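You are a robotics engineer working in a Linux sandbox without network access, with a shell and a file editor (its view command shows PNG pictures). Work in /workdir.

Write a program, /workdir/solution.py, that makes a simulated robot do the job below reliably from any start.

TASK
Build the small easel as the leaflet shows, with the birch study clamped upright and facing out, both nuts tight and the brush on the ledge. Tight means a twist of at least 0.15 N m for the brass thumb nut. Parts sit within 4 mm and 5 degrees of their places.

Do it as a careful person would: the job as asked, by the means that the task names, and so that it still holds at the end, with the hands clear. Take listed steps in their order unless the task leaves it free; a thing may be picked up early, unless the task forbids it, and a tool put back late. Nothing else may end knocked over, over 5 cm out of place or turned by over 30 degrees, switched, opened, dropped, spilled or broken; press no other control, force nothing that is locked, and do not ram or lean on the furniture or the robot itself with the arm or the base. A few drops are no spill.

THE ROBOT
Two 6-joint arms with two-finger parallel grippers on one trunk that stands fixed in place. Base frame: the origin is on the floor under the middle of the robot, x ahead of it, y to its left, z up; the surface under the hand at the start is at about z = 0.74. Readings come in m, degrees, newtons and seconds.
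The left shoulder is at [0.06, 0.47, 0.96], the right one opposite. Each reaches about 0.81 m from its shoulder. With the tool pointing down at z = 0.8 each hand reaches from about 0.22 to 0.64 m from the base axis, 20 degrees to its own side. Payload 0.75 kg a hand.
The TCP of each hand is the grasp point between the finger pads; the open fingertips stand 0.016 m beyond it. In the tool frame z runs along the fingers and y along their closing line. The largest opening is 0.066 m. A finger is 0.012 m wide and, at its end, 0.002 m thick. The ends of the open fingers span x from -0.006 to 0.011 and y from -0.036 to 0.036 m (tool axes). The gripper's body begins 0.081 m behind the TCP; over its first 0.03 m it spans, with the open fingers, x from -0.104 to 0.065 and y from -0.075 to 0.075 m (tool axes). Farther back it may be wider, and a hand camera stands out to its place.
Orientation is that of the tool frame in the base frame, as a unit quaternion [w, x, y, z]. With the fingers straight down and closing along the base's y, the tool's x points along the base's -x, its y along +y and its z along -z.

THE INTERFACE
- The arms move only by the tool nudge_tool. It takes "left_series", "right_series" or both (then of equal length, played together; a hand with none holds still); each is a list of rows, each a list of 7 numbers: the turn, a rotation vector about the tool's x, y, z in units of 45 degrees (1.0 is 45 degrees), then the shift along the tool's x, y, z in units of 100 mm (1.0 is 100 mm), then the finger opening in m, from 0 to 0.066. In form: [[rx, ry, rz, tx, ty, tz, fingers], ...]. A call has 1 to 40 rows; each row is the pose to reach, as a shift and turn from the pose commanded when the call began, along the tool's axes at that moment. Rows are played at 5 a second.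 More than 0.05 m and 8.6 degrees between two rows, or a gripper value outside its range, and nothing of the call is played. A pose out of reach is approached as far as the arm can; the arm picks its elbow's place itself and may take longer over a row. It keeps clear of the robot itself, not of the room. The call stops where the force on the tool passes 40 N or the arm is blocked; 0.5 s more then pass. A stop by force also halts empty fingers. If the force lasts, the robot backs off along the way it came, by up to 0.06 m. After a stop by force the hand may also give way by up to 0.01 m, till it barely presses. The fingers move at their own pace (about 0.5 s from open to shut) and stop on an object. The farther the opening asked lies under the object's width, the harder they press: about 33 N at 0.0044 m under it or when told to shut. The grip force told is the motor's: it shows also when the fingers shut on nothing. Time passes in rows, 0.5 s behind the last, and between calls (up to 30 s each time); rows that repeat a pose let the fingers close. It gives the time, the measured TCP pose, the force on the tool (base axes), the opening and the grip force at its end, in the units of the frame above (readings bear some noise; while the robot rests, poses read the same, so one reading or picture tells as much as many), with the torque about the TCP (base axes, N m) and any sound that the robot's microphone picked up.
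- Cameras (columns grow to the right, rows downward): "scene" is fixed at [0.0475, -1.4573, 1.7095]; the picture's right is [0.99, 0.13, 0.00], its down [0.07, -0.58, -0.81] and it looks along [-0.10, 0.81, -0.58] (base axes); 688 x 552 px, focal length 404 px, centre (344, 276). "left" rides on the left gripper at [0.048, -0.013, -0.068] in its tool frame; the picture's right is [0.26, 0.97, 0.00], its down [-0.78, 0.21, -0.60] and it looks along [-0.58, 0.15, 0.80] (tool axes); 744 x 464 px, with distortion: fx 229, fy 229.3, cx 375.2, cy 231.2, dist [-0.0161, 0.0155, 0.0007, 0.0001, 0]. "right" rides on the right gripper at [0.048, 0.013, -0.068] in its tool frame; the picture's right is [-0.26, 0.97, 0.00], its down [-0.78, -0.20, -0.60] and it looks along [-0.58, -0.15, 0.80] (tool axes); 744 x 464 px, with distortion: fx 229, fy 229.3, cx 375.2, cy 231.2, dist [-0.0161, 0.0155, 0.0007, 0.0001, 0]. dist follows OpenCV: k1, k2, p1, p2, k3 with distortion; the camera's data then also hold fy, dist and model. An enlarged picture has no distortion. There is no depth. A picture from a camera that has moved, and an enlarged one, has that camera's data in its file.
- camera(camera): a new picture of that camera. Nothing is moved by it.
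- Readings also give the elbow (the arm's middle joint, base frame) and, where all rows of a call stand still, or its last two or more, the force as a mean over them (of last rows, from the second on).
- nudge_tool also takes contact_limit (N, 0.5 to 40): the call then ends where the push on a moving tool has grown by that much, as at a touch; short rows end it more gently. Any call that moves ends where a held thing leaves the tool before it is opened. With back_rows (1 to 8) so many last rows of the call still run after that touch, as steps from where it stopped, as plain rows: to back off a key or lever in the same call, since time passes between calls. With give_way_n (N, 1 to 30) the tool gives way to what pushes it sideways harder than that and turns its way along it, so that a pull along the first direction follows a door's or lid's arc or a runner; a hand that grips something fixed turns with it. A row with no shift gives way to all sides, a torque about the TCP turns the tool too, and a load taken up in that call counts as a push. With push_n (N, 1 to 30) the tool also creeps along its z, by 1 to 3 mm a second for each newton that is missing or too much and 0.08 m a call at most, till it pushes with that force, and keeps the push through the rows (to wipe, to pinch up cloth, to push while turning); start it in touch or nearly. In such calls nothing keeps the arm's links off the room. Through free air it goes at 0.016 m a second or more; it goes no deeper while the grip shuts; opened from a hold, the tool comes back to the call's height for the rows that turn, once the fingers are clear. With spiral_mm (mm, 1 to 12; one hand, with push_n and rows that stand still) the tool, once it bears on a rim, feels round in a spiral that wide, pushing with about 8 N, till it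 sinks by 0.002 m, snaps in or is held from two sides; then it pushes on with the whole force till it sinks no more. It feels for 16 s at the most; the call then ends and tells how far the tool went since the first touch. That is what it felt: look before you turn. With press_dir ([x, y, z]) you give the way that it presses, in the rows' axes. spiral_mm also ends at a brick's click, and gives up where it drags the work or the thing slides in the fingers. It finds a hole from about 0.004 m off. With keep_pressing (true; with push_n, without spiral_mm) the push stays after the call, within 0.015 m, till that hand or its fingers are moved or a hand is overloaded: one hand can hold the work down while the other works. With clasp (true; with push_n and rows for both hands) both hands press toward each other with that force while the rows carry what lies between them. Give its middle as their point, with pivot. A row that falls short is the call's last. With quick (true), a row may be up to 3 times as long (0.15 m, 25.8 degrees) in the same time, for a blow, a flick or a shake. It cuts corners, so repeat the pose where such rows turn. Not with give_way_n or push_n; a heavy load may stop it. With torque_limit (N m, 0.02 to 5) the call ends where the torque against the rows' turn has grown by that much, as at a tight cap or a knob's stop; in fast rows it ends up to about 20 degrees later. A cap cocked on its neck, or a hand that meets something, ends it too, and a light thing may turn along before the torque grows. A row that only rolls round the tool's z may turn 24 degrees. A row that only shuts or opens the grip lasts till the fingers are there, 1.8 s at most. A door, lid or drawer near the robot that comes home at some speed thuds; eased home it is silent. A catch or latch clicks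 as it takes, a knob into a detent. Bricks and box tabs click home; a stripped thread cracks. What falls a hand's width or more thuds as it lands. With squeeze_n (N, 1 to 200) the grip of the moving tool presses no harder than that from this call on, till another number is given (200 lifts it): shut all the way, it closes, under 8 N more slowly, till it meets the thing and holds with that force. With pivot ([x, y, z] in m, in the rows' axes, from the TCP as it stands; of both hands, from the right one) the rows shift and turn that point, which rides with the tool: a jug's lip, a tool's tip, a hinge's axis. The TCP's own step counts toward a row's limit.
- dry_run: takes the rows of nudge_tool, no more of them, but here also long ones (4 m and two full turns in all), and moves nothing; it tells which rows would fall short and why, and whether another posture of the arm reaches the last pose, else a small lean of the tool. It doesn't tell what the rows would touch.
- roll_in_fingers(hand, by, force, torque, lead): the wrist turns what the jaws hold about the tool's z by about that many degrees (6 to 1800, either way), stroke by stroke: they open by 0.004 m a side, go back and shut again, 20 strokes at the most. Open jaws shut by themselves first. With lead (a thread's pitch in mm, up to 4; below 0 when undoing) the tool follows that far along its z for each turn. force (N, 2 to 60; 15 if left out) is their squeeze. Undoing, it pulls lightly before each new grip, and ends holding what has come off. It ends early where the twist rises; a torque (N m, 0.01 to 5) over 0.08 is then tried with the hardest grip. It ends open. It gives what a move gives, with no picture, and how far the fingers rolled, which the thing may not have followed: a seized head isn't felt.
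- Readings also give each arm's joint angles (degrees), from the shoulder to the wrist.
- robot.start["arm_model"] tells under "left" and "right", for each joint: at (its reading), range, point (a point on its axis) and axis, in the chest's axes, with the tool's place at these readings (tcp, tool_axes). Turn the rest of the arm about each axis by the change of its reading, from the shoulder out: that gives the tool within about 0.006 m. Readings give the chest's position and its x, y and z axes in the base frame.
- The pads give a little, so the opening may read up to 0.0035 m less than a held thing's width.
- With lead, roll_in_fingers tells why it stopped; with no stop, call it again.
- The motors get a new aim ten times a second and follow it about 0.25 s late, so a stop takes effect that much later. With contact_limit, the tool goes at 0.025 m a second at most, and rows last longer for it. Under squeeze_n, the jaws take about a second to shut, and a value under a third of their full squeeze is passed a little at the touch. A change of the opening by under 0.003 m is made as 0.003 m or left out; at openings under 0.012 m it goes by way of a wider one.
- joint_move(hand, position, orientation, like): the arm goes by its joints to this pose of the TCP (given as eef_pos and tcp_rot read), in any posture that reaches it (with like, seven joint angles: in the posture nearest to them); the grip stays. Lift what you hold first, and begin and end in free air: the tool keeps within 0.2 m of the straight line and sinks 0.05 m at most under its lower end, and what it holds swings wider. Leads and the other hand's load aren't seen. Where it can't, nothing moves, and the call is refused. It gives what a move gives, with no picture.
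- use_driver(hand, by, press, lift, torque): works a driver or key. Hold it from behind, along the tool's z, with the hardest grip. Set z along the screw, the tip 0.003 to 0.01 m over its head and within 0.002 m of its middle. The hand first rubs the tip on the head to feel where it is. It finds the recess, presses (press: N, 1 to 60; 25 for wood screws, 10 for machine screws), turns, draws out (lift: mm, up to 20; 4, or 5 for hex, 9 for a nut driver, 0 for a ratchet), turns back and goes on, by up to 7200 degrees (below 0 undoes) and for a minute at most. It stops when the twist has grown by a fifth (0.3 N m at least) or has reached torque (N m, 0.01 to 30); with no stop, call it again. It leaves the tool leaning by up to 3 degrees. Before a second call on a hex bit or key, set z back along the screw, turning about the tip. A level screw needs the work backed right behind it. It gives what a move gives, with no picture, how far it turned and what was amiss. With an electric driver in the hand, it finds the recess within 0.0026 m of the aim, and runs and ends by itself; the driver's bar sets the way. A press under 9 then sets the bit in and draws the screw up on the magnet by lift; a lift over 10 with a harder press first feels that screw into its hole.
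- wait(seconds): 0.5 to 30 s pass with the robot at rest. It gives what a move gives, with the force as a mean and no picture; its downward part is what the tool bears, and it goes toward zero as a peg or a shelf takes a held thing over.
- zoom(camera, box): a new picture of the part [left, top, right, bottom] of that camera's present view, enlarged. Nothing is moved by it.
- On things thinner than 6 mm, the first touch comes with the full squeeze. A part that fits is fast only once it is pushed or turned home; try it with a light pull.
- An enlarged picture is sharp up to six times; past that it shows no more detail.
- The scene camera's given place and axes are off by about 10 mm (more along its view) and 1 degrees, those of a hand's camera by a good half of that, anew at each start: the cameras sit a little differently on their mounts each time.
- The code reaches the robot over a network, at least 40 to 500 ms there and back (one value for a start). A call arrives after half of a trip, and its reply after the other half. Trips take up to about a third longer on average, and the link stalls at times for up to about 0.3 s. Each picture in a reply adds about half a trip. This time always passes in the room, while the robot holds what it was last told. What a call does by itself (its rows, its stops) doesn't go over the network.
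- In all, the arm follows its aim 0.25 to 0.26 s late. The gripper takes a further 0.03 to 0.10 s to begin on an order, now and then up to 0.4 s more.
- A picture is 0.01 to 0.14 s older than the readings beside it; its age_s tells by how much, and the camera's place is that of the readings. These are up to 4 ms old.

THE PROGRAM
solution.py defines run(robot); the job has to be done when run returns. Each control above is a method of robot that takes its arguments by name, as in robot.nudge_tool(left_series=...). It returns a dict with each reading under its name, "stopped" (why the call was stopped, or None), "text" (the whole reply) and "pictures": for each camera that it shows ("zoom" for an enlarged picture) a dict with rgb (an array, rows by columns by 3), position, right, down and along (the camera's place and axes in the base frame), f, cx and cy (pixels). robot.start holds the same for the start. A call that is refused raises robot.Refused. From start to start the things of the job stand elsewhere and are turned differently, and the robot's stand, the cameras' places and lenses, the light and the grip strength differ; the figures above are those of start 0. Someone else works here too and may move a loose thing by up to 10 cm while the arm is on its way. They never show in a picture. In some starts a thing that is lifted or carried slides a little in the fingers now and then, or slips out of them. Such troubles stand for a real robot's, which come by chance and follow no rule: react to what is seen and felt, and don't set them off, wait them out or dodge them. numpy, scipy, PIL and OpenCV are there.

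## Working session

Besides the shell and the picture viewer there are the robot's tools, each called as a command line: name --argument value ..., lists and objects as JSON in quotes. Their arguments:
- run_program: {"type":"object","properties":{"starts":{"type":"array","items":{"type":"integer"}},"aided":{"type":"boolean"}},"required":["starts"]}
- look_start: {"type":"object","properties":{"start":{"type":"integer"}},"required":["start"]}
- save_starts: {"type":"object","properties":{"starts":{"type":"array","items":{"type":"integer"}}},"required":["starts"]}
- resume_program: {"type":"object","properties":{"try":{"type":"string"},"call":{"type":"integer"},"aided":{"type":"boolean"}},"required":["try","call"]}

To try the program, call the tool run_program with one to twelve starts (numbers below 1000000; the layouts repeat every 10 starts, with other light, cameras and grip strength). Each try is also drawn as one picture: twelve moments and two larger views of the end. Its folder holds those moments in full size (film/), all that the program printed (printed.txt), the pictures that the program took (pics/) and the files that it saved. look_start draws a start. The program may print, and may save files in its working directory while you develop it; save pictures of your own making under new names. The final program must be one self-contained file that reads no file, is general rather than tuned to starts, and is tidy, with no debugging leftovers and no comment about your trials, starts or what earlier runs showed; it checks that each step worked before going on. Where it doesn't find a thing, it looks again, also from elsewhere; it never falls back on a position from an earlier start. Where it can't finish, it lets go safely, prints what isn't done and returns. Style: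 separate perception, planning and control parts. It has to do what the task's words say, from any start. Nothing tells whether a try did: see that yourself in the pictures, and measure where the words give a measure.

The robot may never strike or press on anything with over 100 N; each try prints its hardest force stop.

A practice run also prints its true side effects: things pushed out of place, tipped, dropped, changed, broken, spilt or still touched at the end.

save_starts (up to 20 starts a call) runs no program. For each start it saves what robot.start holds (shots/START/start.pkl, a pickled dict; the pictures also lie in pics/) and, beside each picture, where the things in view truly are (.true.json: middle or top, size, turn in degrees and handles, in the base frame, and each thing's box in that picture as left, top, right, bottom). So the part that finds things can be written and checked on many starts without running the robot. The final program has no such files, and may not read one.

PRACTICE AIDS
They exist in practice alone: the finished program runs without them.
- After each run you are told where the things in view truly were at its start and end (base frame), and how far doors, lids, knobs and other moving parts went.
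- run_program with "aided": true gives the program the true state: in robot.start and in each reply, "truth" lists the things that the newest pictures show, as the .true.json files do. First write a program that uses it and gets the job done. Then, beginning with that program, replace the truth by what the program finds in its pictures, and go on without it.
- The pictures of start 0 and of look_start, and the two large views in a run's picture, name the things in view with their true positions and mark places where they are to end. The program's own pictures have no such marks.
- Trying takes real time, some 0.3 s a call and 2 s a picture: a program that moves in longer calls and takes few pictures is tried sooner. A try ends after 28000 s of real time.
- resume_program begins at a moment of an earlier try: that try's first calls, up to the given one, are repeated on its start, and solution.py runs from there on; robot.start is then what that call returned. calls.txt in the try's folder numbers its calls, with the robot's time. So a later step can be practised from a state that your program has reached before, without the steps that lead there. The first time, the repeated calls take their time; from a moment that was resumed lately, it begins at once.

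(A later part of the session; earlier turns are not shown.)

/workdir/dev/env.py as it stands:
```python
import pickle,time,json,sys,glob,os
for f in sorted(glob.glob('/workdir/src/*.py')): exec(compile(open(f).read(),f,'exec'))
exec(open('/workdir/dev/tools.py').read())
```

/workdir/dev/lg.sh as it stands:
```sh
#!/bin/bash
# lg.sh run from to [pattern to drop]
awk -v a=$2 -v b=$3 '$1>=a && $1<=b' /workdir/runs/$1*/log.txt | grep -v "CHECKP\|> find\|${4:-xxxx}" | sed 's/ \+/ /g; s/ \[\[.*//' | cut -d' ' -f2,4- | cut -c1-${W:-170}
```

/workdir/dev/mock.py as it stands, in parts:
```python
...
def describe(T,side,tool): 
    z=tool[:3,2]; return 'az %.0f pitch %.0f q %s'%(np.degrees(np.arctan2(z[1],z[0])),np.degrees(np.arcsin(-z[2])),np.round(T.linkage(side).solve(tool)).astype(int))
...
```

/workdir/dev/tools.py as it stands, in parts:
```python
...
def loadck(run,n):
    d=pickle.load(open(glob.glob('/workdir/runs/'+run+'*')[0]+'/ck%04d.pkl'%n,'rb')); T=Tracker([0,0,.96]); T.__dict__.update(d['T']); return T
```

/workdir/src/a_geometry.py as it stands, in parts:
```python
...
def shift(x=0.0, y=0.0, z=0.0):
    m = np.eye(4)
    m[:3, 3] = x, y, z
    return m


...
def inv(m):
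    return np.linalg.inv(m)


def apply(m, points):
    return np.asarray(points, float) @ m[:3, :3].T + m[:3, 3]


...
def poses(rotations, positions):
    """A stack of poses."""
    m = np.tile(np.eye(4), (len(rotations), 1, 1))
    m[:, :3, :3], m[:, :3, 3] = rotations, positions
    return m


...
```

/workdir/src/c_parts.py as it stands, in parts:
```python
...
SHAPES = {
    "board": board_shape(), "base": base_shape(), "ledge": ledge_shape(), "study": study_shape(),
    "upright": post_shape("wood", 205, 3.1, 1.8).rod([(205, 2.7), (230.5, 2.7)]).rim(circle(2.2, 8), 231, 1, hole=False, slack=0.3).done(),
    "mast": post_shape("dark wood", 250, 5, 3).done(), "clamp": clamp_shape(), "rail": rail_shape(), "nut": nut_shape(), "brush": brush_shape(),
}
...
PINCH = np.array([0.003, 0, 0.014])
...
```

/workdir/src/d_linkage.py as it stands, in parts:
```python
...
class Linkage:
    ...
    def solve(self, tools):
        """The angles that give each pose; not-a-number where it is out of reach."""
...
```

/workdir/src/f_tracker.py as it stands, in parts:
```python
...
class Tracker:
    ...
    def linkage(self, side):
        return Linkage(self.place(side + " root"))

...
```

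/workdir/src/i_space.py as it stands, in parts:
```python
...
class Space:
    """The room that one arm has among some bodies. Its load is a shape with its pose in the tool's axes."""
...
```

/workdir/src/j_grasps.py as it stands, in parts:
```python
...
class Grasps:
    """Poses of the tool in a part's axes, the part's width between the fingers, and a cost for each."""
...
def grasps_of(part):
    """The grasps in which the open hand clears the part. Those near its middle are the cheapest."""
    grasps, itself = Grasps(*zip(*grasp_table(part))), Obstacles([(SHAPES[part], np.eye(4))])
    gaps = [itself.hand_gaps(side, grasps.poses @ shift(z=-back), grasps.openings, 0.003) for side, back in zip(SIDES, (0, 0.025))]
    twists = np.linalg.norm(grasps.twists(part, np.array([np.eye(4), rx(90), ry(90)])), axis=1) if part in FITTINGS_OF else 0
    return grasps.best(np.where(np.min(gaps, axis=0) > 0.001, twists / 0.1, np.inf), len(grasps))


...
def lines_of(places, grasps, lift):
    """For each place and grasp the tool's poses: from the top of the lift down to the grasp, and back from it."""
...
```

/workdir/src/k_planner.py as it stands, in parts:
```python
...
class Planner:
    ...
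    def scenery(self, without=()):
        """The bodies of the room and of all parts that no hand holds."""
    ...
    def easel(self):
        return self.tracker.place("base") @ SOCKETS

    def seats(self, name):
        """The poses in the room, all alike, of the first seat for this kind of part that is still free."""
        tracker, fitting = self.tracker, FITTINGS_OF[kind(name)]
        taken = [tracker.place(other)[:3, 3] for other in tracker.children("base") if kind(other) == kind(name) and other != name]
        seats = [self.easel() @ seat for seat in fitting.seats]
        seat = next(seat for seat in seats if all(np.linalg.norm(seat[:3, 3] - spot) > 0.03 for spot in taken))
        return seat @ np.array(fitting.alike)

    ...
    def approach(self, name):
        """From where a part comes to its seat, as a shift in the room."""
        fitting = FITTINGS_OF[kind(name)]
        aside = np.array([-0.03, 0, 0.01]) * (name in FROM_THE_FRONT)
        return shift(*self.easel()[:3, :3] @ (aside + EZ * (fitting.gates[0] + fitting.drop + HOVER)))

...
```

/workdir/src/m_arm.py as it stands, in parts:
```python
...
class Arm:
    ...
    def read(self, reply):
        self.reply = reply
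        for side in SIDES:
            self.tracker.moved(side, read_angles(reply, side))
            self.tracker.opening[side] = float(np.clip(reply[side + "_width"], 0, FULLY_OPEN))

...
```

```bash
cd /workdir; W=150 dev/lg.sh 028 952 974 ' = \|END\|None\|there is' | head -40; ls runs/028_start4/ck09*; cat > dev/t36.py <<'EOF'
exec(open('dev/env.py').read()); exec(open('dev/mock.py').read()); np.set_printoptions(precision=2)
T=loadck('028',974); P=Planner(T); s='right'; name='brush'
G=inv(T.local[name]); print(apply(G,PINCH)*1e3,G[:3,:3])
for label,g in (('real',Grasps([G],[T.opening[s]],[0.])),('ideal',grasps_of('brush')[[0]])):
  for dr in (0.016,0.010):
    up=P.easel()[:3,2]; places=shift(*up*dr)@P.seats(name)
    L=lines_of(places,g,P.approach(name)[:3,3]-up*.016)[0]; q=T.linkage(s).solve(L); ok=np.isfinite(q).all(axis=(1,2)); sp=Space(T.linkage(s),s,P.scenery((name,)))
    print(label,dr,g.openings)
    for k in np.flatnonzero(ok):
        gaps=sp.gaps(q[k],g.openings[0]); worst=min(P.scenery((name,)),key=lambda b:Space(T.linkage(s),s,[b]).gaps(q[k],g.openings[0]).min())
        print('  ',describe(T,s,places[k]@g.poses[0]),(gaps*1e3).round(1),[n for n in SHAPES if SHAPES[n] is worst[0]])
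EOF
python dev/t36.py
```

```text
952 see 952 right BAD-base 0.57/293
952 STEP 15
952 PLAN brush [right,pinch[ 0. 0. -1.5] z[ 0. -0. -1.] y[-1. -0. 0.],seat 0.7] [ 61. 46. 72. -46. 51. -3.]
952 > reach_for right brush pinch[ 0. 0. -1.5] z[ 0. -0. -1.] y[-1. -0. 0.]
953 grip right 18.6 -> 18.7 0.1
954 move right 113mm err [ 0.8 0.1 -0. ] 0.3deg F [-2.8 -5.9 0.8] w 18.7
954 grip right 18.6 -> 18.7 0.0
955 see 955 right BAD-base 0.52/76 brush 0.83/119/s0.17
956 move right 29mm err [-1.6 -0.7 -1.5] 0.5deg F [-2.7 -4.1 0.9] w 18.7
957 move right 2mm err [-0.8 -0. -1.2] 0.4deg F [ 2.7 4. -1.5] w 18.7
958 see 958 right BAD-base 0.32/64 BAD-brush 0.85/97/s0.09
959 move right 19mm err [-0.6 -0.4 0. ] 0.3deg F [-0.8 -0.5 1.8] w 18.7
960 grip right 0.0 -> 9.7 32.7
961 move right 55mm err [0.2 0.6 1.3] 0.3deg F [-0.1 -0.8 -3. ] w 9.7
962 see 962 right BAD-base 0.55/130 brush 0.79/85/s0.23
974 TROUBLE the brush is not fitted
runs/028_start4/ck0921.pkl
runs/028_start4/ck0952.pkl
runs/028_start4/ck0962.pkl
runs/028_start4/ck0963.pkl
runs/028_start4/ck0964.pkl
runs/028_start4/ck0965.pkl
runs/028_start4/ck0966.pkl
runs/028_start4/ck0967.pkl
runs/028_start4/ck0968.pkl
runs/028_start4/ck0969.pkl
runs/028_start4/ck0970.pkl
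runs/028_start4/ck0971.pkl
runs/028_start4/ck0972.pkl
runs/028_start4/ck0973.pkl
runs/028_start4/ck0974.pkl
[-0.11 -0.83 -3.88] [[ 0.01 -1.    0.  ]
 [-1.   -0.01 -0.02]
 [ 0.02 -0.   -1.  ]]
real 0.016 [0.02]
   az -1 pitch -9 q [  68   66   73 -112   84   51] [-24.5 -31.6 -29.9 -28.5 -49.6 -71. ] []
   az -1 pitch 1 q [  68   60   77 -105   76   48] [  9.6  -4.8 -20.4 -20.2 -35.2 -34.4] []
   az -1 pitch 11 q [ 68  55  79 -97  68  42] [35.4 21.9  7.6 -2.4  4.2  6.2] ['ledge']
   az -1 pitch 21 q [ 67  51  79 -87  61  34] [36.7 24.8 11.8 -2.1 11.3 36.3] ['ledge']
   az -2 pitch 31 q [ 65  48  78 -75  55  23] [34.9 24.6 12.9 -1.5 14.1 39.1] ['ledge']
   az -2 pitch 41 q [ 63  46  75 -60  53   9] [33.5 23.1 12.7  0.1 17.  42. ] ['ledge']
   az -2 pitch 51 q [ 60  46  70 -45  54  -6] [32.4 22.  11.6  1.  20.  40.5] ['ledge']
   az -3 pitch 61 q [ 58  47  63 -30  59 -19] [31.7 21.3 10.9  0.5 17.1 33.7] ['study']
   az -4 pitch 71 q [ 55  50  53 -18  67 -30] [ 29.4  19.7   3.  -14.   10.6  24.5] ['clamp']
   az -8 pitch 81 q [ 52  57  39  -8  80 -37] [ 10.4   0.8  -8.2 -25.1  -8.1  -0.6] ['clamp']
real 0.01 [0.02]
   az -1 pitch -9 q [  68   67   73 -112   84   51] [-30.2 -34.2 -32.5 -31.  -51.9 -73.1] []
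   az -1 pitch 1 q [  68   61   77 -105   76   48] [  3.6 -10.4 -24.5 -23.  -40.8 -40.1] []
   az -1 pitch 11 q [ 68  56  79 -97  68  43] [30.3 17.6  5.2 -6.5 -1.5  0.2] []
   az -1 pitch 21 q [ 67  51  79 -87  61  35] [34.6 20.2  5.8 -4.  10.2 35.2] ['ledge']
   az -2 pitch 31 q [ 65  48  78 -75  55  24] [34.8 22.2  7.8 -5.1 12.  37. ] ['ledge']
   az -2 pitch 41 q [ 63  46  75 -61  52  10] [33.3 23.   8.4 -3.1 14.  39. ] ['ledge']
   az -2 pitch 51 q [ 61  46  70 -45  53  -5] [32.2 21.9  9.2 -3.6 16.2 40.3] ['ledge']
   az -3 pitch 61 q [ 58  47  63 -30  58 -19] [31.5 21.1 10.7 -3.6 17.  33.6] ['ledge']
   az -4 pitch 71 q [ 55  51  54 -18  66 -29] [ 30.   15.2  -2.2 -14.4   5.4  25.1] ['clamp']
   az -8 pitch 81 q [ 52  57  40  -8  78 -37] [ 10.2   2.9 -13.8 -24.4  -6.   -2.5] ['clamp']
ideal 0.016 [0.02]
   az 90 pitch 0 q [ 31  56  87 116  72 -77] [-13.6 -15.2 -19.4 -20.5 -20.2 -14.4] ['base']
   az 90 pitch 0 q [ 31  56  87 116  72 -67] [-15.2 -15.2 -16.5 -20.5 -17.1 -13.2] ['base']
   az 90 pitch 0 q [ 31  56  87 116  72 -57] [-15.2 -15.2 -15.2 -20.5 -14.4 -13.2] ['base']
   az 90 pitch 0 q [ 31  56  87 116  72 -47] [ -8.2 -15.2 -15.2 -20.5 -13.4 -12.5] ['base']
   az 90 pitch 0 q [ 31  56  87 116  72 -37] [  1.4 -11.  -15.2 -21.4 -18.3 -13.2] ['study']
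   az 90 pitch 0 q [ 31  56  87 116  72 -27] [  0.6  -5.  -15.4 -25.8 -22.4 -15.3] ['study']
   az 90 pitch 0 q [ 31  56  87 116  72 -17] [  0.6  -8.3 -18.6 -29.  -22.4 -16.5] ['study']
   az 90 pitch 0 q [ 31  56  87 116  72  -7] [  0.2 -10.2 -20.6 -30.9 -25.2 -25.2] ['study']
   az 90 pitch 0 q [ 31  56  87 116  72   3] [ -3.9 -10.8 -21.2 -33.4 -33.3 -33.2] ['board']
   az 90 pitch 0 q [ 31  56  87 116  72  13] [ -7.2 -10.  -22.  -38.  -37.9 -37.8] ['board']
   az 90 pitch 0 q [ 31  56  88 116  72  23] [ -7.5  -9.6 -22.8 -38.8 -38.7 -38.6] ['board']
   az 90 pitch 0 q [ 31  56  88 117  72  32] [ -5.5  -9.6 -20.8 -36.8 -36.7 -36.6] ['board']
   az 90 pitch 0 q [ 31  56  88 117  72  42] [ -7.7  -9.6 -22.9 -38.9 -38.8 -38.7] ['board']
   az 90 pitch 0 q [ 31  56  88 117  72  52] [ -6.9  -9.6 -21.4 -37.3 -37.2 -37.1] ['board']
   az 90 pitch 0 q [ 32  56  88 117  72  62] [ -3.8 -13.5 -17.5 -32.1 -32.  -31.9] ['board']
   az 90 pitch 0 q [ 32  56  88 117  72  72] [-10.8 -17.5 -17.5 -23.3 -23.2 -23.1] ['board']
   az 90 pitch 0 q [ 32  56  88 117  72  82] [-15.8 -17.5 -17.9 -23.5 -23.6 -15.5] ['ledge']
   az 90 pitch 0 q [ 32  56  88 117  72  92] [-17.5 -15.2 -17.1 -23.7 -23.7 -16.6] ['ledge']
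   az 90 pitch 0 q [ 32  55  89 117  72 102] [-17.5 -15.2 -15.2 -20.5 -20.2 -16.5] ['base']
   az 90 pitch 0 q [ 32  55  89 117  72 112] [-15.6 -15.2 -15.2 -20.5 -17.1 -14.3] ['base']
   az 90 pitch 0 q [ 32  55  89 117  72 122] [-14.9 -15.2 -15.2 -20.5 -14.4 -13.2] ['base']
   az 90 pitch 0 q [ 32  55  89 117  72 132] [-17.  -12.2 -15.2 -20.5 -12.5 -12.5] ['base']
   az 90 pitch 0 q [ 32  55  89 117  72 142] [-17.5 -13.6 -15.2 -20.5 -16.3 -13.2] ['base']
   az 90 pitch 0 q [ 32  55  89 117  72 152] [-17.3 -17.4 -17.2 -23.3 -19.  -13.2] ['ledge']
   az 90 pitch 0 q [ 32  55  89 117  72 162] [-12.9 -17.5 -26.9 -24.6 -19.8 -13.2] ['ledge']
   az 90 pitch 0 q [  31   55   88  116   72 -157] [  0.1  -8.9 -16.4 -22.3 -22.1 -15.2] ['study']
   az 90 pitch 0 q [  31   55   88  116   72 -147] [  0.6  -3.5 -13.9 -17.1 -17.2 -14.5] ['study']
   az 90 pitch 0 q [  31   55   88  116   72 -137] [  0.6   0.1 -10.2 -14.4 -13.5 -12.9] ['base']
   az 90 pitch 0 q [  31   55   88  116   72 -127] [  0.6  -3.2 -13.6 -14.9 -14.9 -14.8] ['study']
   az 90 pitch 0 q [  31   55   88  116   71 -117] [  0.6  -7.  -17.4 -17.5 -17.5 -16.5] ['study']
   az 90 pitch 0 q [  31   55   88  116   71 -107] [  0.6  -9.5 -19.9 -18.9 -18.9 -17.4] ['study']
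   az 90 pitch 0 q [ 31  56  87 116  71 -97] [ -4.8 -15.2 -21.1 -20.3 -19.7 -17.3] ['study']
   az 90 pitch 0 q [ 31  56  87 116  71 -87] [-10.3 -15.2 -20.9 -20.7 -20.7 -16.3] ['study']
ideal 0.01 [0.02]
   az 90 pitch 0 q [ 31  57  87 116  72 -77] [-15.2 -15.2 -19.5 -25.4 -24.2 -19.2] ['ledge']
   az 90 pitch 0 q [ 31  57  87 116  72 -67] [-15.2 -15.2 -16.7 -22.7 -22.7 -19. ] ['ledge']
   az 90 pitch 0 q [ 31  57  87 116  72 -57] [-15.2 -15.2 -15.2 -20.5 -19.1 -17.6] ['base']
   az 90 pitch 0 q [ 31  57  87 116  72 -47] [ -8.2 -15.2 -17.8 -20.5 -15.7 -15.7] ['base']
   az 90 pitch 0 q [ 31  57  87 116  72 -38] [  0.3 -12.  -18.7 -21.6 -18.5 -17. ] ['study']
   az 90 pitch 0 q [ 31  57  87 116  72 -28] [  0.6  -6.3 -17.2 -26.  -22.4 -17.4] ['study']
   az 90 pitch 0 q [ 31  57  87 116  72 -18] [  0.6  -8.8 -18.8 -29.2 -22.4 -19.6] ['study']
   az 90 pitch 0 q [ 31  57  87 117  72  -8] [ -3.  -10.3 -20.7 -31.2 -31.1 -31. ] ['board']
   az 90 pitch 0 q [ 31  57  87 117  72   2] [ -9.4 -10.9 -23.3 -39.3 -39.2 -39.1] ['board']
   az 90 pitch 0 q [ 31  57  87 117  72  12] [ -9.6 -11.9 -27.9 -43.8 -43.7 -43.7] ['board']
   az 90 pitch 0 q [ 31  57  87 117  72  22] [ -9.6 -12.7 -28.7 -37.3 -37.4 -37.5] ['board']
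   az 90 pitch 0 q [ 32  57  87 117  72  32] [ -9.6 -10.7 -26.7 -33.2 -33.3 -33.4] ['board']
   az 90 pitch 0 q [ 32  57  88 117  72  42] [ -9.6 -12.8 -28.8 -38.5 -38.6 -38.7] ['board']
   az 90 pitch 0 q [ 32  57  88 117  72  52] [ -9.  -11.3 -27.2 -43.2 -43.1 -43. ] ['board']
   az 90 pitch 0 q [ 32  57  88 117  72  62] [ -4.  -13.6 -22.  -38.  -37.9 -37.8] ['board']
   az 90 pitch 0 q [ 32  57  88 117  72  72] [-11.  -17.5 -17.7 -29.2 -29.1 -29. ] ['board']
   az 90 pitch 0 q [ 32  56  88 117  72  82] [-16.  -17.5 -18.1 -29.5 -27.2 -21.5] ['ledge']
   az 90 pitch 0 q [ 32  56  88 117  72  92] [-17.5 -15.2 -17.6 -28.3 -27.9 -22.6] ['ledge']
   az 90 pitch 0 q [ 32  56  88 117  72 102] [-17.5 -15.2 -18.7 -25.4 -25.4 -22.5] ['ledge']
   az 90 pitch 0 q [ 32  56  88 117  72 112] [-15.5 -15.2 -17.3 -22.7 -22.7 -20. ] ['ledge']
   az 90 pitch 0 q [ 32  56  88 117  72 122] [-14.8 -15.2 -15.2 -20.5 -17.9 -17.6] ['base']
   az 90 pitch 0 q [ 32  56  88 117  72 132] [-16.9 -12.2 -16.6 -20.5 -15.7 -15.7] ['base']
   az 90 pitch 0 q [ 32  56  88 117  72 142] [-17.5 -13.5 -16.6 -20.5 -17.  -17. ] ['base']
   az 90 pitch 0 q [ 32  56  88 117  72 152] [-17.4 -17.3 -22.2 -21.2 -17.4 -17.4] ['ledge']
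   az 90 pitch 0 q [ 32  56  88 117  72 162] [-13.1 -18.5 -27.3 -24.8 -20.  -16.6] ['ledge']
   az 90 pitch 0 q [  32   56   88  117   72 -158] [  0.3  -8.4 -16.6 -22.1 -22.  -15.4] ['study']
   az 90 pitch 0 q [  31   56   88  117   72 -148] [  0.6  -3.7 -14.1 -18.5 -19.9 -14.6] ['base']
   az 90 pitch 0 q [  31   56   88  117   72 -138] [  0.6  -0.  -10.4 -18.1 -18.4 -13.1] ['base']
   az 90 pitch 0 q [  31   56   88  117   72 -128] [  0.6  -3.4 -13.8 -15.8 -15.8 -14.9] ['base']
   az 90 pitch 0 q [  31   56   88  116   72 -117] [  0.6  -7.2 -17.5 -20.2 -20.2 -16.6] ['ledge']
   az 90 pitch 0 q [  31   56   87  116   72 -107] [ -0.5 -14.8 -20.  -23.5 -23.5 -17.1] ['ledge']
   az 90 pitch 0 q [ 31  56  87 116  72 -97] [ -9.4 -15.2 -21.2 -25.7 -24.2 -16.7] ['ledge']
   az 90 pitch 0 q [ 31  56  87 116  72 -87] [-15.2 -15.2 -21.1 -26.7 -24.2 -18.3] ['ledge']
```

```bash
cd /workdir && ls && ls src dev backup && wc -l src/*.py && cp -r src backup/src_4 && cat src/m_arm.py src/n_skills.py
```

```text
backup
dev
pics
runs
shots
solution.py
src
start0
backup:
src_0
src_1
src_2
src_3

dev:
ba.py
build.py
cal.pkl
e1.py
e10.py
e11.py
e12.py
e13.py
e2.py
e3.py
e4.py
e5.py
e6.py
e7.py
e8.py
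e9.py
ed.py
env.py
grip.pkl
hooks.py
kin.py
lg.sh
lib0.py
lib1.py
mock.py
mont.py
p.json
parts_p.py
plot.py
t1.py
t10.py
t11.py
t12.py
t13.py
t14.py
t15.py
t16.py
t17.py
t18.py
t19.py
t2.py
t20.py
t21.py
t22.py
t23.py
t24.py
t25.py
t26.py
t27.py
t28.py
t29.py
t3.py
t30.py
t31.py
t32.py
t33.py
t34.py
t35.py
t36.py
t4.py
t5.py
t6.py
t7.py
t8.py
t9.py
tools.py
v.py

src:
a_geometry.py
b_shape.py
c_parts.py
d_linkage.py
e_edges.py
f_tracker.py
g_finder.py
h_eyes.py
i_space.py
j_grasps.py
k_planner.py
m_arm.py
n_skills.py
o_seating.py
oa_dragging.py
ob_screwing.py
p_job.py
   129 src/a_geometry.py
   133 src/b_shape.py
   178 src/c_parts.py
    82 src/d_linkage.py
   222 src/e_edges.py
   133 src/f_tracker.py
   107 src/g_finder.py
   217 src/h_eyes.py
   164 src/i_space.py
   115 src/j_grasps.py
   361 src/k_planner.py
   187 src/m_arm.py
   200 src/n_skills.py
   102 src/o_seating.py
    47 src/oa_dragging.py
   102 src/ob_screwing.py
   205 src/p_job.py
  2684 total
# ============================================================================
# CONTROL 1: bringing a soft arm to where it is wanted
# ============================================================================

JOINT_SIGNS = {"left": np.array([-1, 1, 1, -1, 1, -1]), "right": np.ones(6)}
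STIFFNESS = np.array([2, 4.2, 3.9, 1.4, 2, 0.2])
FAST, SLOW, CREEP = 0.033, 0.012, 0.004


class Trouble(Exception):
    """A step did not work."""


class Lag:
    """By how much each joint's command must lead its reading: the joint sags under the arm's
    weight, and friction holds it back. Three gains of each joint are learnt as the arm moves."""

    SAG = np.array([0, 0.152, 0.14, 0.75, 0.42, 0])
    PLAY, PLAY_UNDER_LOAD = np.array([0.3, 0.2, 0.15, 0.12, 0.07, 0.27]), np.array([0, 0.065, 0.075, 0.08, 0, 0])
    NOISE = np.array([0.06, 0.13, 0.22, 0.17, 0.16, 0.2])
    USUAL, DOUBT = np.array([0.0, 1.0, 1.0]), np.array([0.05, 0.1, 0.2])

    def __init__(self):
        self.gains = np.tile(self.USUAL, (6, 1))
        self.covariance = np.tile(np.diag(self.DOUBT) ** 2, (6, 1, 1))

    def terms(self, weight, direction):
        return np.c_[np.ones(6), -self.SAG * weight, direction * (self.PLAY + self.PLAY_UNDER_LOAD * np.abs(weight))]

    def expected(self, weight, direction):
        return (self.terms(weight, direction) * self.gains).sum(axis=1)

    def learn(self, weight, direction, lag, way):
        """Takes the lag that was left at the end of a free move, over which the joints went some way."""
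        terms = self.terms(weight, direction)
        miss = np.clip(lag - self.expected(weight, direction), -2 * self.NOISE, 2 * self.NOISE)
        for k in np.flatnonzero(np.abs(way) > 0.2):
            covariance = self.covariance[k] + np.diag(0.1 * self.DOUBT) ** 2
            gain = covariance @ terms[k] / (terms[k] @ covariance @ terms[k] + self.NOISE[k] ** 2)
            self.gains[k] = np.clip(self.gains[k] + gain * miss[k], self.USUAL - 3 * self.DOUBT, self.USUAL + 3 * self.DOUBT)
            self.covariance[k] = covariance - np.outer(gain, terms[k] @ covariance)


def read_pose(reply, side):
    return pose(Rotation.from_quat(np.roll(reply[side + "_tcp_rot"], -1)).as_matrix(), reply[side + "_eef_pos"])


def nominal_linkage(chest, side):
    return Linkage(shift(*np.round(chest, 3)) @ SHOULDERS[side])


def read_angles(reply, side):
    """The joint readings, made finer by the reading of the TCP."""
    linkage = nominal_linkage(reply["chest position"], side)
    angles = np.array(reply[side + "_joint angles"])[[0, 1, 3, 4, 5, 6]] * JOINT_SIGNS[side]
    slope, miss = linkage.jacobian(angles), to_twist(inv(linkage.tool(angles)) @ read_pose(reply, side))
    weighted = slope.T @ np.linalg.inv(spread(0.06, 0.05))
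    return angles + np.degrees(np.linalg.solve(weighted @ slope + np.eye(6) / np.radians(0.04) ** 2, weighted @ miss))


def paced(path, pace):
    """Postures along a path, one for each row. They begin gently, keep to the pace and end slowly."""
    tools, steps = ARM.tool(path), np.abs(np.diff(path, axis=0))
    lengths = np.array([max(far, turned * FAST / 6.6) for far, turned in map(apart, tools, tools[1:])])
    along = np.r_[0, np.cumsum(np.maximum(lengths, steps.max(axis=1) * FAST / 10) + 1e-9)]
    fine = np.linspace(0, along[-1], 400)
    speed = np.interp(fine, along, np.broadcast_to(pace, len(path)))
    speed = np.minimum.reduce([speed, 0.005 + 0.8 * fine, 0.0015 + 0.65 * (along[-1] - fine)])
    rows = np.r_[0, np.cumsum(np.diff(fine) / speed[1:])]
    marks = np.interp(np.linspace(0, rows[-1], 1 + int(np.ceil(rows[-1])))[1:], rows, fine)
    return np.array([np.interp(marks, along, joint) for joint in path.T]).T


class Arm:
    """Poses and postures given to an arm are true ones, as the tracker knows them."""

    def __init__(self, robot, tracker, side):
        self.robot, self.tracker, self.side, self.lag, self.partner = robot, tracker, side, Lag(), None
        self.nominal, self.direction, self.fingers = nominal_linkage(robot.start["chest position"], side), np.zeros(6), FULLY_OPEN
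        self.read(robot.start)
        self.command = read_pose(robot.start, side)

    def read(self, reply):
        self.reply = reply
        for side in SIDES:
            self.tracker.moved(side, read_angles(reply, side))
            self.tracker.opening[side] = float(np.clip(reply[side + "_width"], 0, FULLY_OPEN))

    def tool(self):
        return self.tracker.place(self.side)

    def solve(self, tools):
        return self.tracker.linkage(self.side).solve(tools @ inv(self.tracker.local[self.side]))

    def weight(self, angles):
        name = self.tracker.held(self.side)
        if name is None or kind(name) not in FITTINGS_OF:
            return ARM.weight(angles)
        return ARM.weight(angles, FITTINGS_OF[kind(name)].mass, middle_of(name, self.tracker.local[name]))

    def anchor(self):
        """Sets the commanded pose afresh, to where the arm bears on nothing, so that it is known exactly."""
        angles, self.direction = self.tracker.readings[self.side], np.zeros(6)
        self.command = self.nominal.tool(angles + self.lag.expected(self.weight(angles), self.direction))
        turned = np.roll(Rotation.from_matrix(self.command[:3, :3]).as_quat(), 1)
        with contextlib.suppress(self.robot.Refused):
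            self.read(self.robot.joint_move(hand=self.side, position=self.command[:3, 3].tolist(), orientation=turned.tolist(),
                                            like=list(self.reply[self.side + "_joint angles"])))

    def resume(self):
        """The robot has changed the commands of both arms by itself."""
        self.anchor()
        self.partner.anchor()

    def play(self, commands, **options):
        """Sends commanded poses as rows. Tells whether all of them were played."""
        rows = [self.command]
        for command in commands:
            far, turned = apart(rows[-1], command)
            count = int(np.ceil(max(far / 0.047, turned / 8.2, 0.5)))
            rows += [blend(rows[-1], command, (k + 1) / count) for k in range(count)]
        for start in range(1, len(rows), 40):
            steps = inv(self.command) @ np.array(rows[start:start + 40])
            series = [np.r_[turn_of(step) / 45, step[:3, 3] * 10, self.fingers].tolist() for step in steps]
            self.read(self.robot.nudge_tool(**{self.side + "_series": series}, **options))
            self.command = self.command @ steps[-1]
            if self.reply["stopped"] or "out of reach" in self.reply["text"]:
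                self.resume()
                return False
        return True

    def give(self, angles, force):
        """By how much the joints give way when the tool pushes with a force (room axes)."""
        return (force @ ARM.tool(angles)[:3, :3]) @ ARM.jacobian(angles)[:3] / STIFFNESS

    def follow(self, path, pace, free=True, force=np.zeros(3), **options):
        """Moves along postures, leading each joint by its lag. Unless free, the tool may touch something or push with a force."""
        start = mark = self.tracker.readings[self.side]
        aims = []
        for wanted in paced(path - self.tracker.offsets[self.side], pace):
            moving = np.abs(wanted - mark) > 0.02
            self.direction, mark = np.where(moving, np.sign(wanted - mark), self.direction), np.where(moving, wanted, mark)
            aims.append(wanted + self.lag.expected(self.weight(wanted), self.direction) + self.give(wanted, force))
        done = self.play(self.nominal.tool(np.array(aims)), **options)
        if done and free:
            self.lag.learn(self.weight(wanted), self.direction, aims[-1] - self.tracker.readings[self.side], wanted - start)
        return done

    def line(self, target, pace=SLOW, free=True, **options):
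        """Moves the tool straight to a pose."""
        far, turned = apart(self.tool(), target)
        shares = np.linspace(0, 1, 2 + int(max(far / 0.008, turned / 3)))
        path = self.solve(np.array([blend(self.tool(), target, share) for share in shares]))
        path[0] = self.tracker.angles(self.side)
        if not np.isfinite(path).all():
            raise Trouble(f"the {self.side} arm cannot reach that far")
        return self.follow(path, pace, free, **options)

    def settle(self, target, tolerance, points=(PINCH,), loose=np.zeros(3)):
        """Moves to a pose in free air, and corrects till some points of the tool are within tolerance of theirs.
        Along the loose direction they may be four times as far off. Gives how far off they are."""
        for attempt in range(5):
            misses = apply(target, points) - apply(self.tool(), points)
            miss = np.linalg.norm(misses - 0.75 * np.outer(misses @ loose, loose), axis=1).max()
            if miss < tolerance or attempt == 4 or (attempt == 2 and miss > 0.006):
                return miss
            if not self.line(target):
                raise Trouble(f"the {self.side} arm was stopped")

    def relax(self):
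        """Lets the command follow the arm, so that it presses on nothing."""
        angles, self.direction = self.tracker.readings[self.side], np.zeros(6)
        self.play([self.nominal.tool(angles + self.lag.expected(self.weight(angles), self.direction))])

    def holds(self):
        """Waits for the fingers, and tells whether they are shut on something."""
        self.read(self.robot.wait(seconds=0.6))
        return self.fingers == 0 and self.tracker.opening[self.side] > 0.003

    def grip(self, opening):
        """Opens the fingers so far, or shuts them. Gives the opening that they then have."""
        before, self.fingers = self.fingers, float(np.clip(opening, 0, FULLY_OPEN))
        if self.fingers != before:
            self.play([self.command] * 2)
        return self.tracker.opening[self.side]


# ============================================================================
# CONTROL 2: moving about, looking, and handling a part
# ============================================================================


class Handling:
    def __init__(self, robot):
        self.robot, self.tracker = robot, Tracker(np.round(robot.start["chest position"], 3))
        self.arms = {side: Arm(robot, self.tracker, side) for side in SIDES}
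        for side in SIDES:
            self.arms[side].partner = self.arms[OTHER[side]]
        self.eyes, self.planner = Eyes(robot, self.tracker), Planner(self.tracker)

    # ---- moving about

    def drive(self, side, goals, gap=-0.002):
        """Goes to the first of some postures that has a gap round it and a free way to it. Tells whether there was one."""
        for goal in goals:
            route = np.isfinite(goal).all() and self.planner.route(side, goal, gap)
            if route:
                if not self.arms[side].follow(route[0], np.interp(route[1], (0.005, FAR), (SLOW, FAST))):
                    raise Trouble(f"the {side} arm was stopped on its way")
                return True
        return False

    def park(self, side):
        return self.drive(side, self.arms[side].solve(RESTING[side]))

    def travel(self, side, tools):
        """Goes to the first of some poses of the tool that it can, with an idle other arm sent home if that stands in the way."""
        goals, idle = self.arms[side].solve(np.array(tools)), not self.tracker.held(OTHER[side])
        if not (self.drive(side, goals) or idle and self.park(OTHER[side]) and self.drive(side, goals)):
            raise Trouble(f"the {side} arm has no free way")

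    def make_way(self, side, tools):
        """Sends the other arm home if it stands near some poses of this one."""
        postures = self.arms[side].solve(np.array(tools))
        space = self.planner.space(side, self.planner.arm(OTHER[side]))
        if space.gaps(postures[np.isfinite(postures).all(axis=1)], FULLY_OPEN).min(initial=FAR) < 0.025:
            self.park(OTHER[side])

    # ---- looking

    def watch(self, side, focus, names=(), busy=(), **options):
        """Brings a camera to where it sees the named parts near a focus, clear of some poses (busy) of the other tool."""
        subjects = [(shape_of(name), self.tracker.place(name)) for name in names]
        postures = [self.arms[OTHER[side]].solve(tool) for tool in busy]
        bodies = [body for angles in postures if np.isfinite(angles).all() for body in self.planner.arm(OTHER[side], angles)]
        return self.drive(side, self.planner.view(side, focus, subjects, busy=bodies, **options)[:5])

    def calibrate(self, side):
        self.arms[side].anchor()
        for opening in (0.03, FULLY_OPEN):
            self.arms[side].grip(opening)
            self.eyes.calibrate(side)

    def find(self, names):
        """Looks over the board, each time where it has been seen least, till the named parts are known."""
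        tracker, eyes = self.tracker, self.eyes
        grid = np.stack(np.meshgrid(*(np.arange(-half, half + 0.01, 0.025) for half in BOARD_HALF + 0.025), [0.01]), -1).reshape(-1, 3)
        wants, lookers = np.ones(len(grid)), [side for side in SIDES if not tracker.held(side)]
        for count in range(16):
            missing = [name for name in names if not tracker.knows(name)]
            if not missing:
                return
            points, views = apply(tracker.place("board") if tracker.knows("board") else IN_FRONT, grid), {}
            for side in lookers:
                if self.arms[side].fingers < FULLY_OPEN:
                    self.arms[side].grip(FULLY_OPEN)
                views[side] = self.planner.overview(side, points, wants, functools.partial(eyes.shown, side, eyes.covered(side, own=True)))
            side = max(views, key=lambda side: views[side][1])
            if self.drive(side, views[side][0][:2]) or self.park(OTHER[side]) and self.drive(side, views[side][0]):
                wants[eyes.shown(side, eyes.covered(side), apply(inv(tracker.place(side + " camera")), points))] *= 0.15
                for hint in eyes.survey(side, missing, thorough=count > 7):
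                    near = np.linalg.norm(points[:, None, :2] - hint[::5, :2], axis=2).min(axis=1) < 0.04
                    wants[near] = 30 * np.median(wants) / max(1, near.sum()) ** 0.5
        missing = [name for name in names if not tracker.knows(name)]
        if missing:
            raise Trouble("cannot find: " + ", ".join(missing))

    def sight(self, side, name):
        """Measures a part from where the camera is. Tells whether it was seen."""
        return name in self.eyes.look(side, [name], self.eyes.whole(name), [name])

    def locate(self, name):
        """Measures a part that lies on the board from a good viewpoint, and forgets it if it is not there."""
        middle = middle_of(name, self.tracker.place(name))
        for side in sorted(SIDES, key=lambda side: abs(SHOULDERS[side][1, 3] - middle[1])):
            near = 0.1 + 0.3 * shape_of(name).size.max()
            if not self.tracker.held(side) and self.watch(side, middle, [name], distances=(near, 0.33), elevations=(30, 85)):
                if self.sight(side, name):
                    return
        self.tracker.forget(name)
        raise Trouble(f"the {name} is not where it was")

    def check_hold(self, side, name):
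        """Measures a held part, with the other hand's camera if its own does not show it."""
        other, middle = OTHER[side], middle_of(name, self.tracker.place(name))
        if not (self.sight(side, name) or self.watch(other, middle, [name], distances=(0.18, 0.33)) and self.sight(other, name)):
            raise Trouble(f"the {name} is not seen in the fingers")

    # ---- taking and letting go

    def reach_for(self, side, name, grasp):
        """Brings the open fingers round a part, measuring it on the way."""
        tracker, arm, planned, opening = self.tracker, self.arms[side], self.tracker.place(name), grasp.openings[0]
        parent = tracker.parent[name]

        def target(back):
            return tracker.place(name) @ grasp.poses[0] @ shift(z=-back)

        def look_from(back):
            arm.settle(target(back), 0.004 if back > 0.03 else 0.002)
            if not self.sight(side, name) and parent == "room" and name != "base" and back > 0.03:
                self.locate(name)
                raise Trouble(f"the {name} does not show from the hand")
            if np.linalg.norm(apply(tracker.place(name) - planned, grasp.poses[0][:3, 3])) > (0.015 if parent == "room" else 0.03):
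                raise Trouble(f"the {name} has moved")

        if parent not in SIDES:
            self.make_way(side, [target(0), target(STAND_OFF), shift(z=LIFT) @ target(0)])
        if arm.fingers > opening + 0.003:
            arm.grip(opening)
        far = max(self.planner.stand_off(side, target(0), opening), 0.08 * (parent in SIDES))
        self.travel(side, [target(far), target(STAND_OFF)])
        arm.grip(opening)
        if apart(arm.tool(), target(0))[0] > STAND_OFF + 0.02:
            look_from(far)
        look_from(STAND_OFF)
        arm.settle(target(STAND_OFF), 0.004, loose=target(0)[:3, 2])
        look_from(0.02)
        if arm.settle(target(0.02), 0.002) > 0.005 or arm.settle(target(0), 0.0015) > 0.004:
            self.let_go(side, opening)
            raise Trouble(f"the fingers do not get round the {name}")

    def close_on(self, side, name, grasp):
        self.reach_for(side, name, grasp)
        if not -0.0045 < self.arms[side].grip(0) - grasp.widths[0] < 0.003:
            self.let_go(side, grasp.openings[0])
            raise Trouble(f"the fingers did not close on the {name}")

    def take(self, side, name, grasp):
        self.close_on(side, name, grasp)
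        carry = adjoint(grasp.poses[0] @ shift(*PINCH))
        self.tracker.add(name, side, inv(grasp.poses[0]), carry @ spread((2, 0.7, 2), (2.5, 3, 1.5)) @ carry.T)

    def let_go(self, side, opening=None):
        """Opens the fingers and draws them back. What they held stays where it is."""
        tracker, arm, name = self.tracker, self.arms[side], self.tracker.held(side)
        if arm.fingers == 0:
            arm.relax()
        if name:
            tracker.attach(name, "room")
        arm.grip(opening or tracker.opening[side] + 0.012)
        arm.line(arm.tool() @ shift(z=-self.planner.stand_off(side, arm.tool(), arm.fingers)), free=False)

    def pick_up(self, side, name, grasp):
        """Lifts a part, and sets it down again if it does not come up as it should."""
        arm = self.arms[side]
        self.take(side, name, grasp)
        below = arm.tool()
        try:
            if not arm.line(shift(z=LIFT) @ below):
                raise Trouble(f"the {name} did not come up")
            self.check_hold(side, name)
            if apart(inv(self.tracker.local[name]), grasp.poses[0])[1] > 20:
                raise Trouble(f"the {name} has swung in the fingers")
        except Trouble:
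            if arm.holds():
                arm.line(below, CREEP, free=False)
                self.let_go(side)
            self.tracker.forget(name)
            raise

    def hand_over(self, side, name, step):
        self.travel(side, [step.place @ inv(self.tracker.local[name])])
        self.sight(side, name)
        self.take(OTHER[side], name, step.grasp)
        self.let_go(side)
        self.check_hold(OTHER[side], name)

    def lay(self, side, name, step):
        tracker, arm = self.tracker, self.arms[side]

        def target(height):
            return shift(z=height) @ step.place @ inv(tracker.local[name])

        self.make_way(side, [target(0), target(LIFT), target(0) @ shift(z=-STAND_OFF)])
        self.travel(side, [target(LIFT)])
        self.eyes.look(side, ["board", name], self.eyes.whole(name, 0.1), [name])
        arm.settle(target(0.012), 0.002)
        self.sight(side, name)
        arm.line(target(-0.003), CREEP, free=False)
        self.let_go(side)
        tracker.add(name, "room", flat_near(name, tracker.place(name)), shape_of(name).spread(2, 2))
        if not self.sight(side, name):
            self.locate(name)
        self.eyes.rest(name)
```

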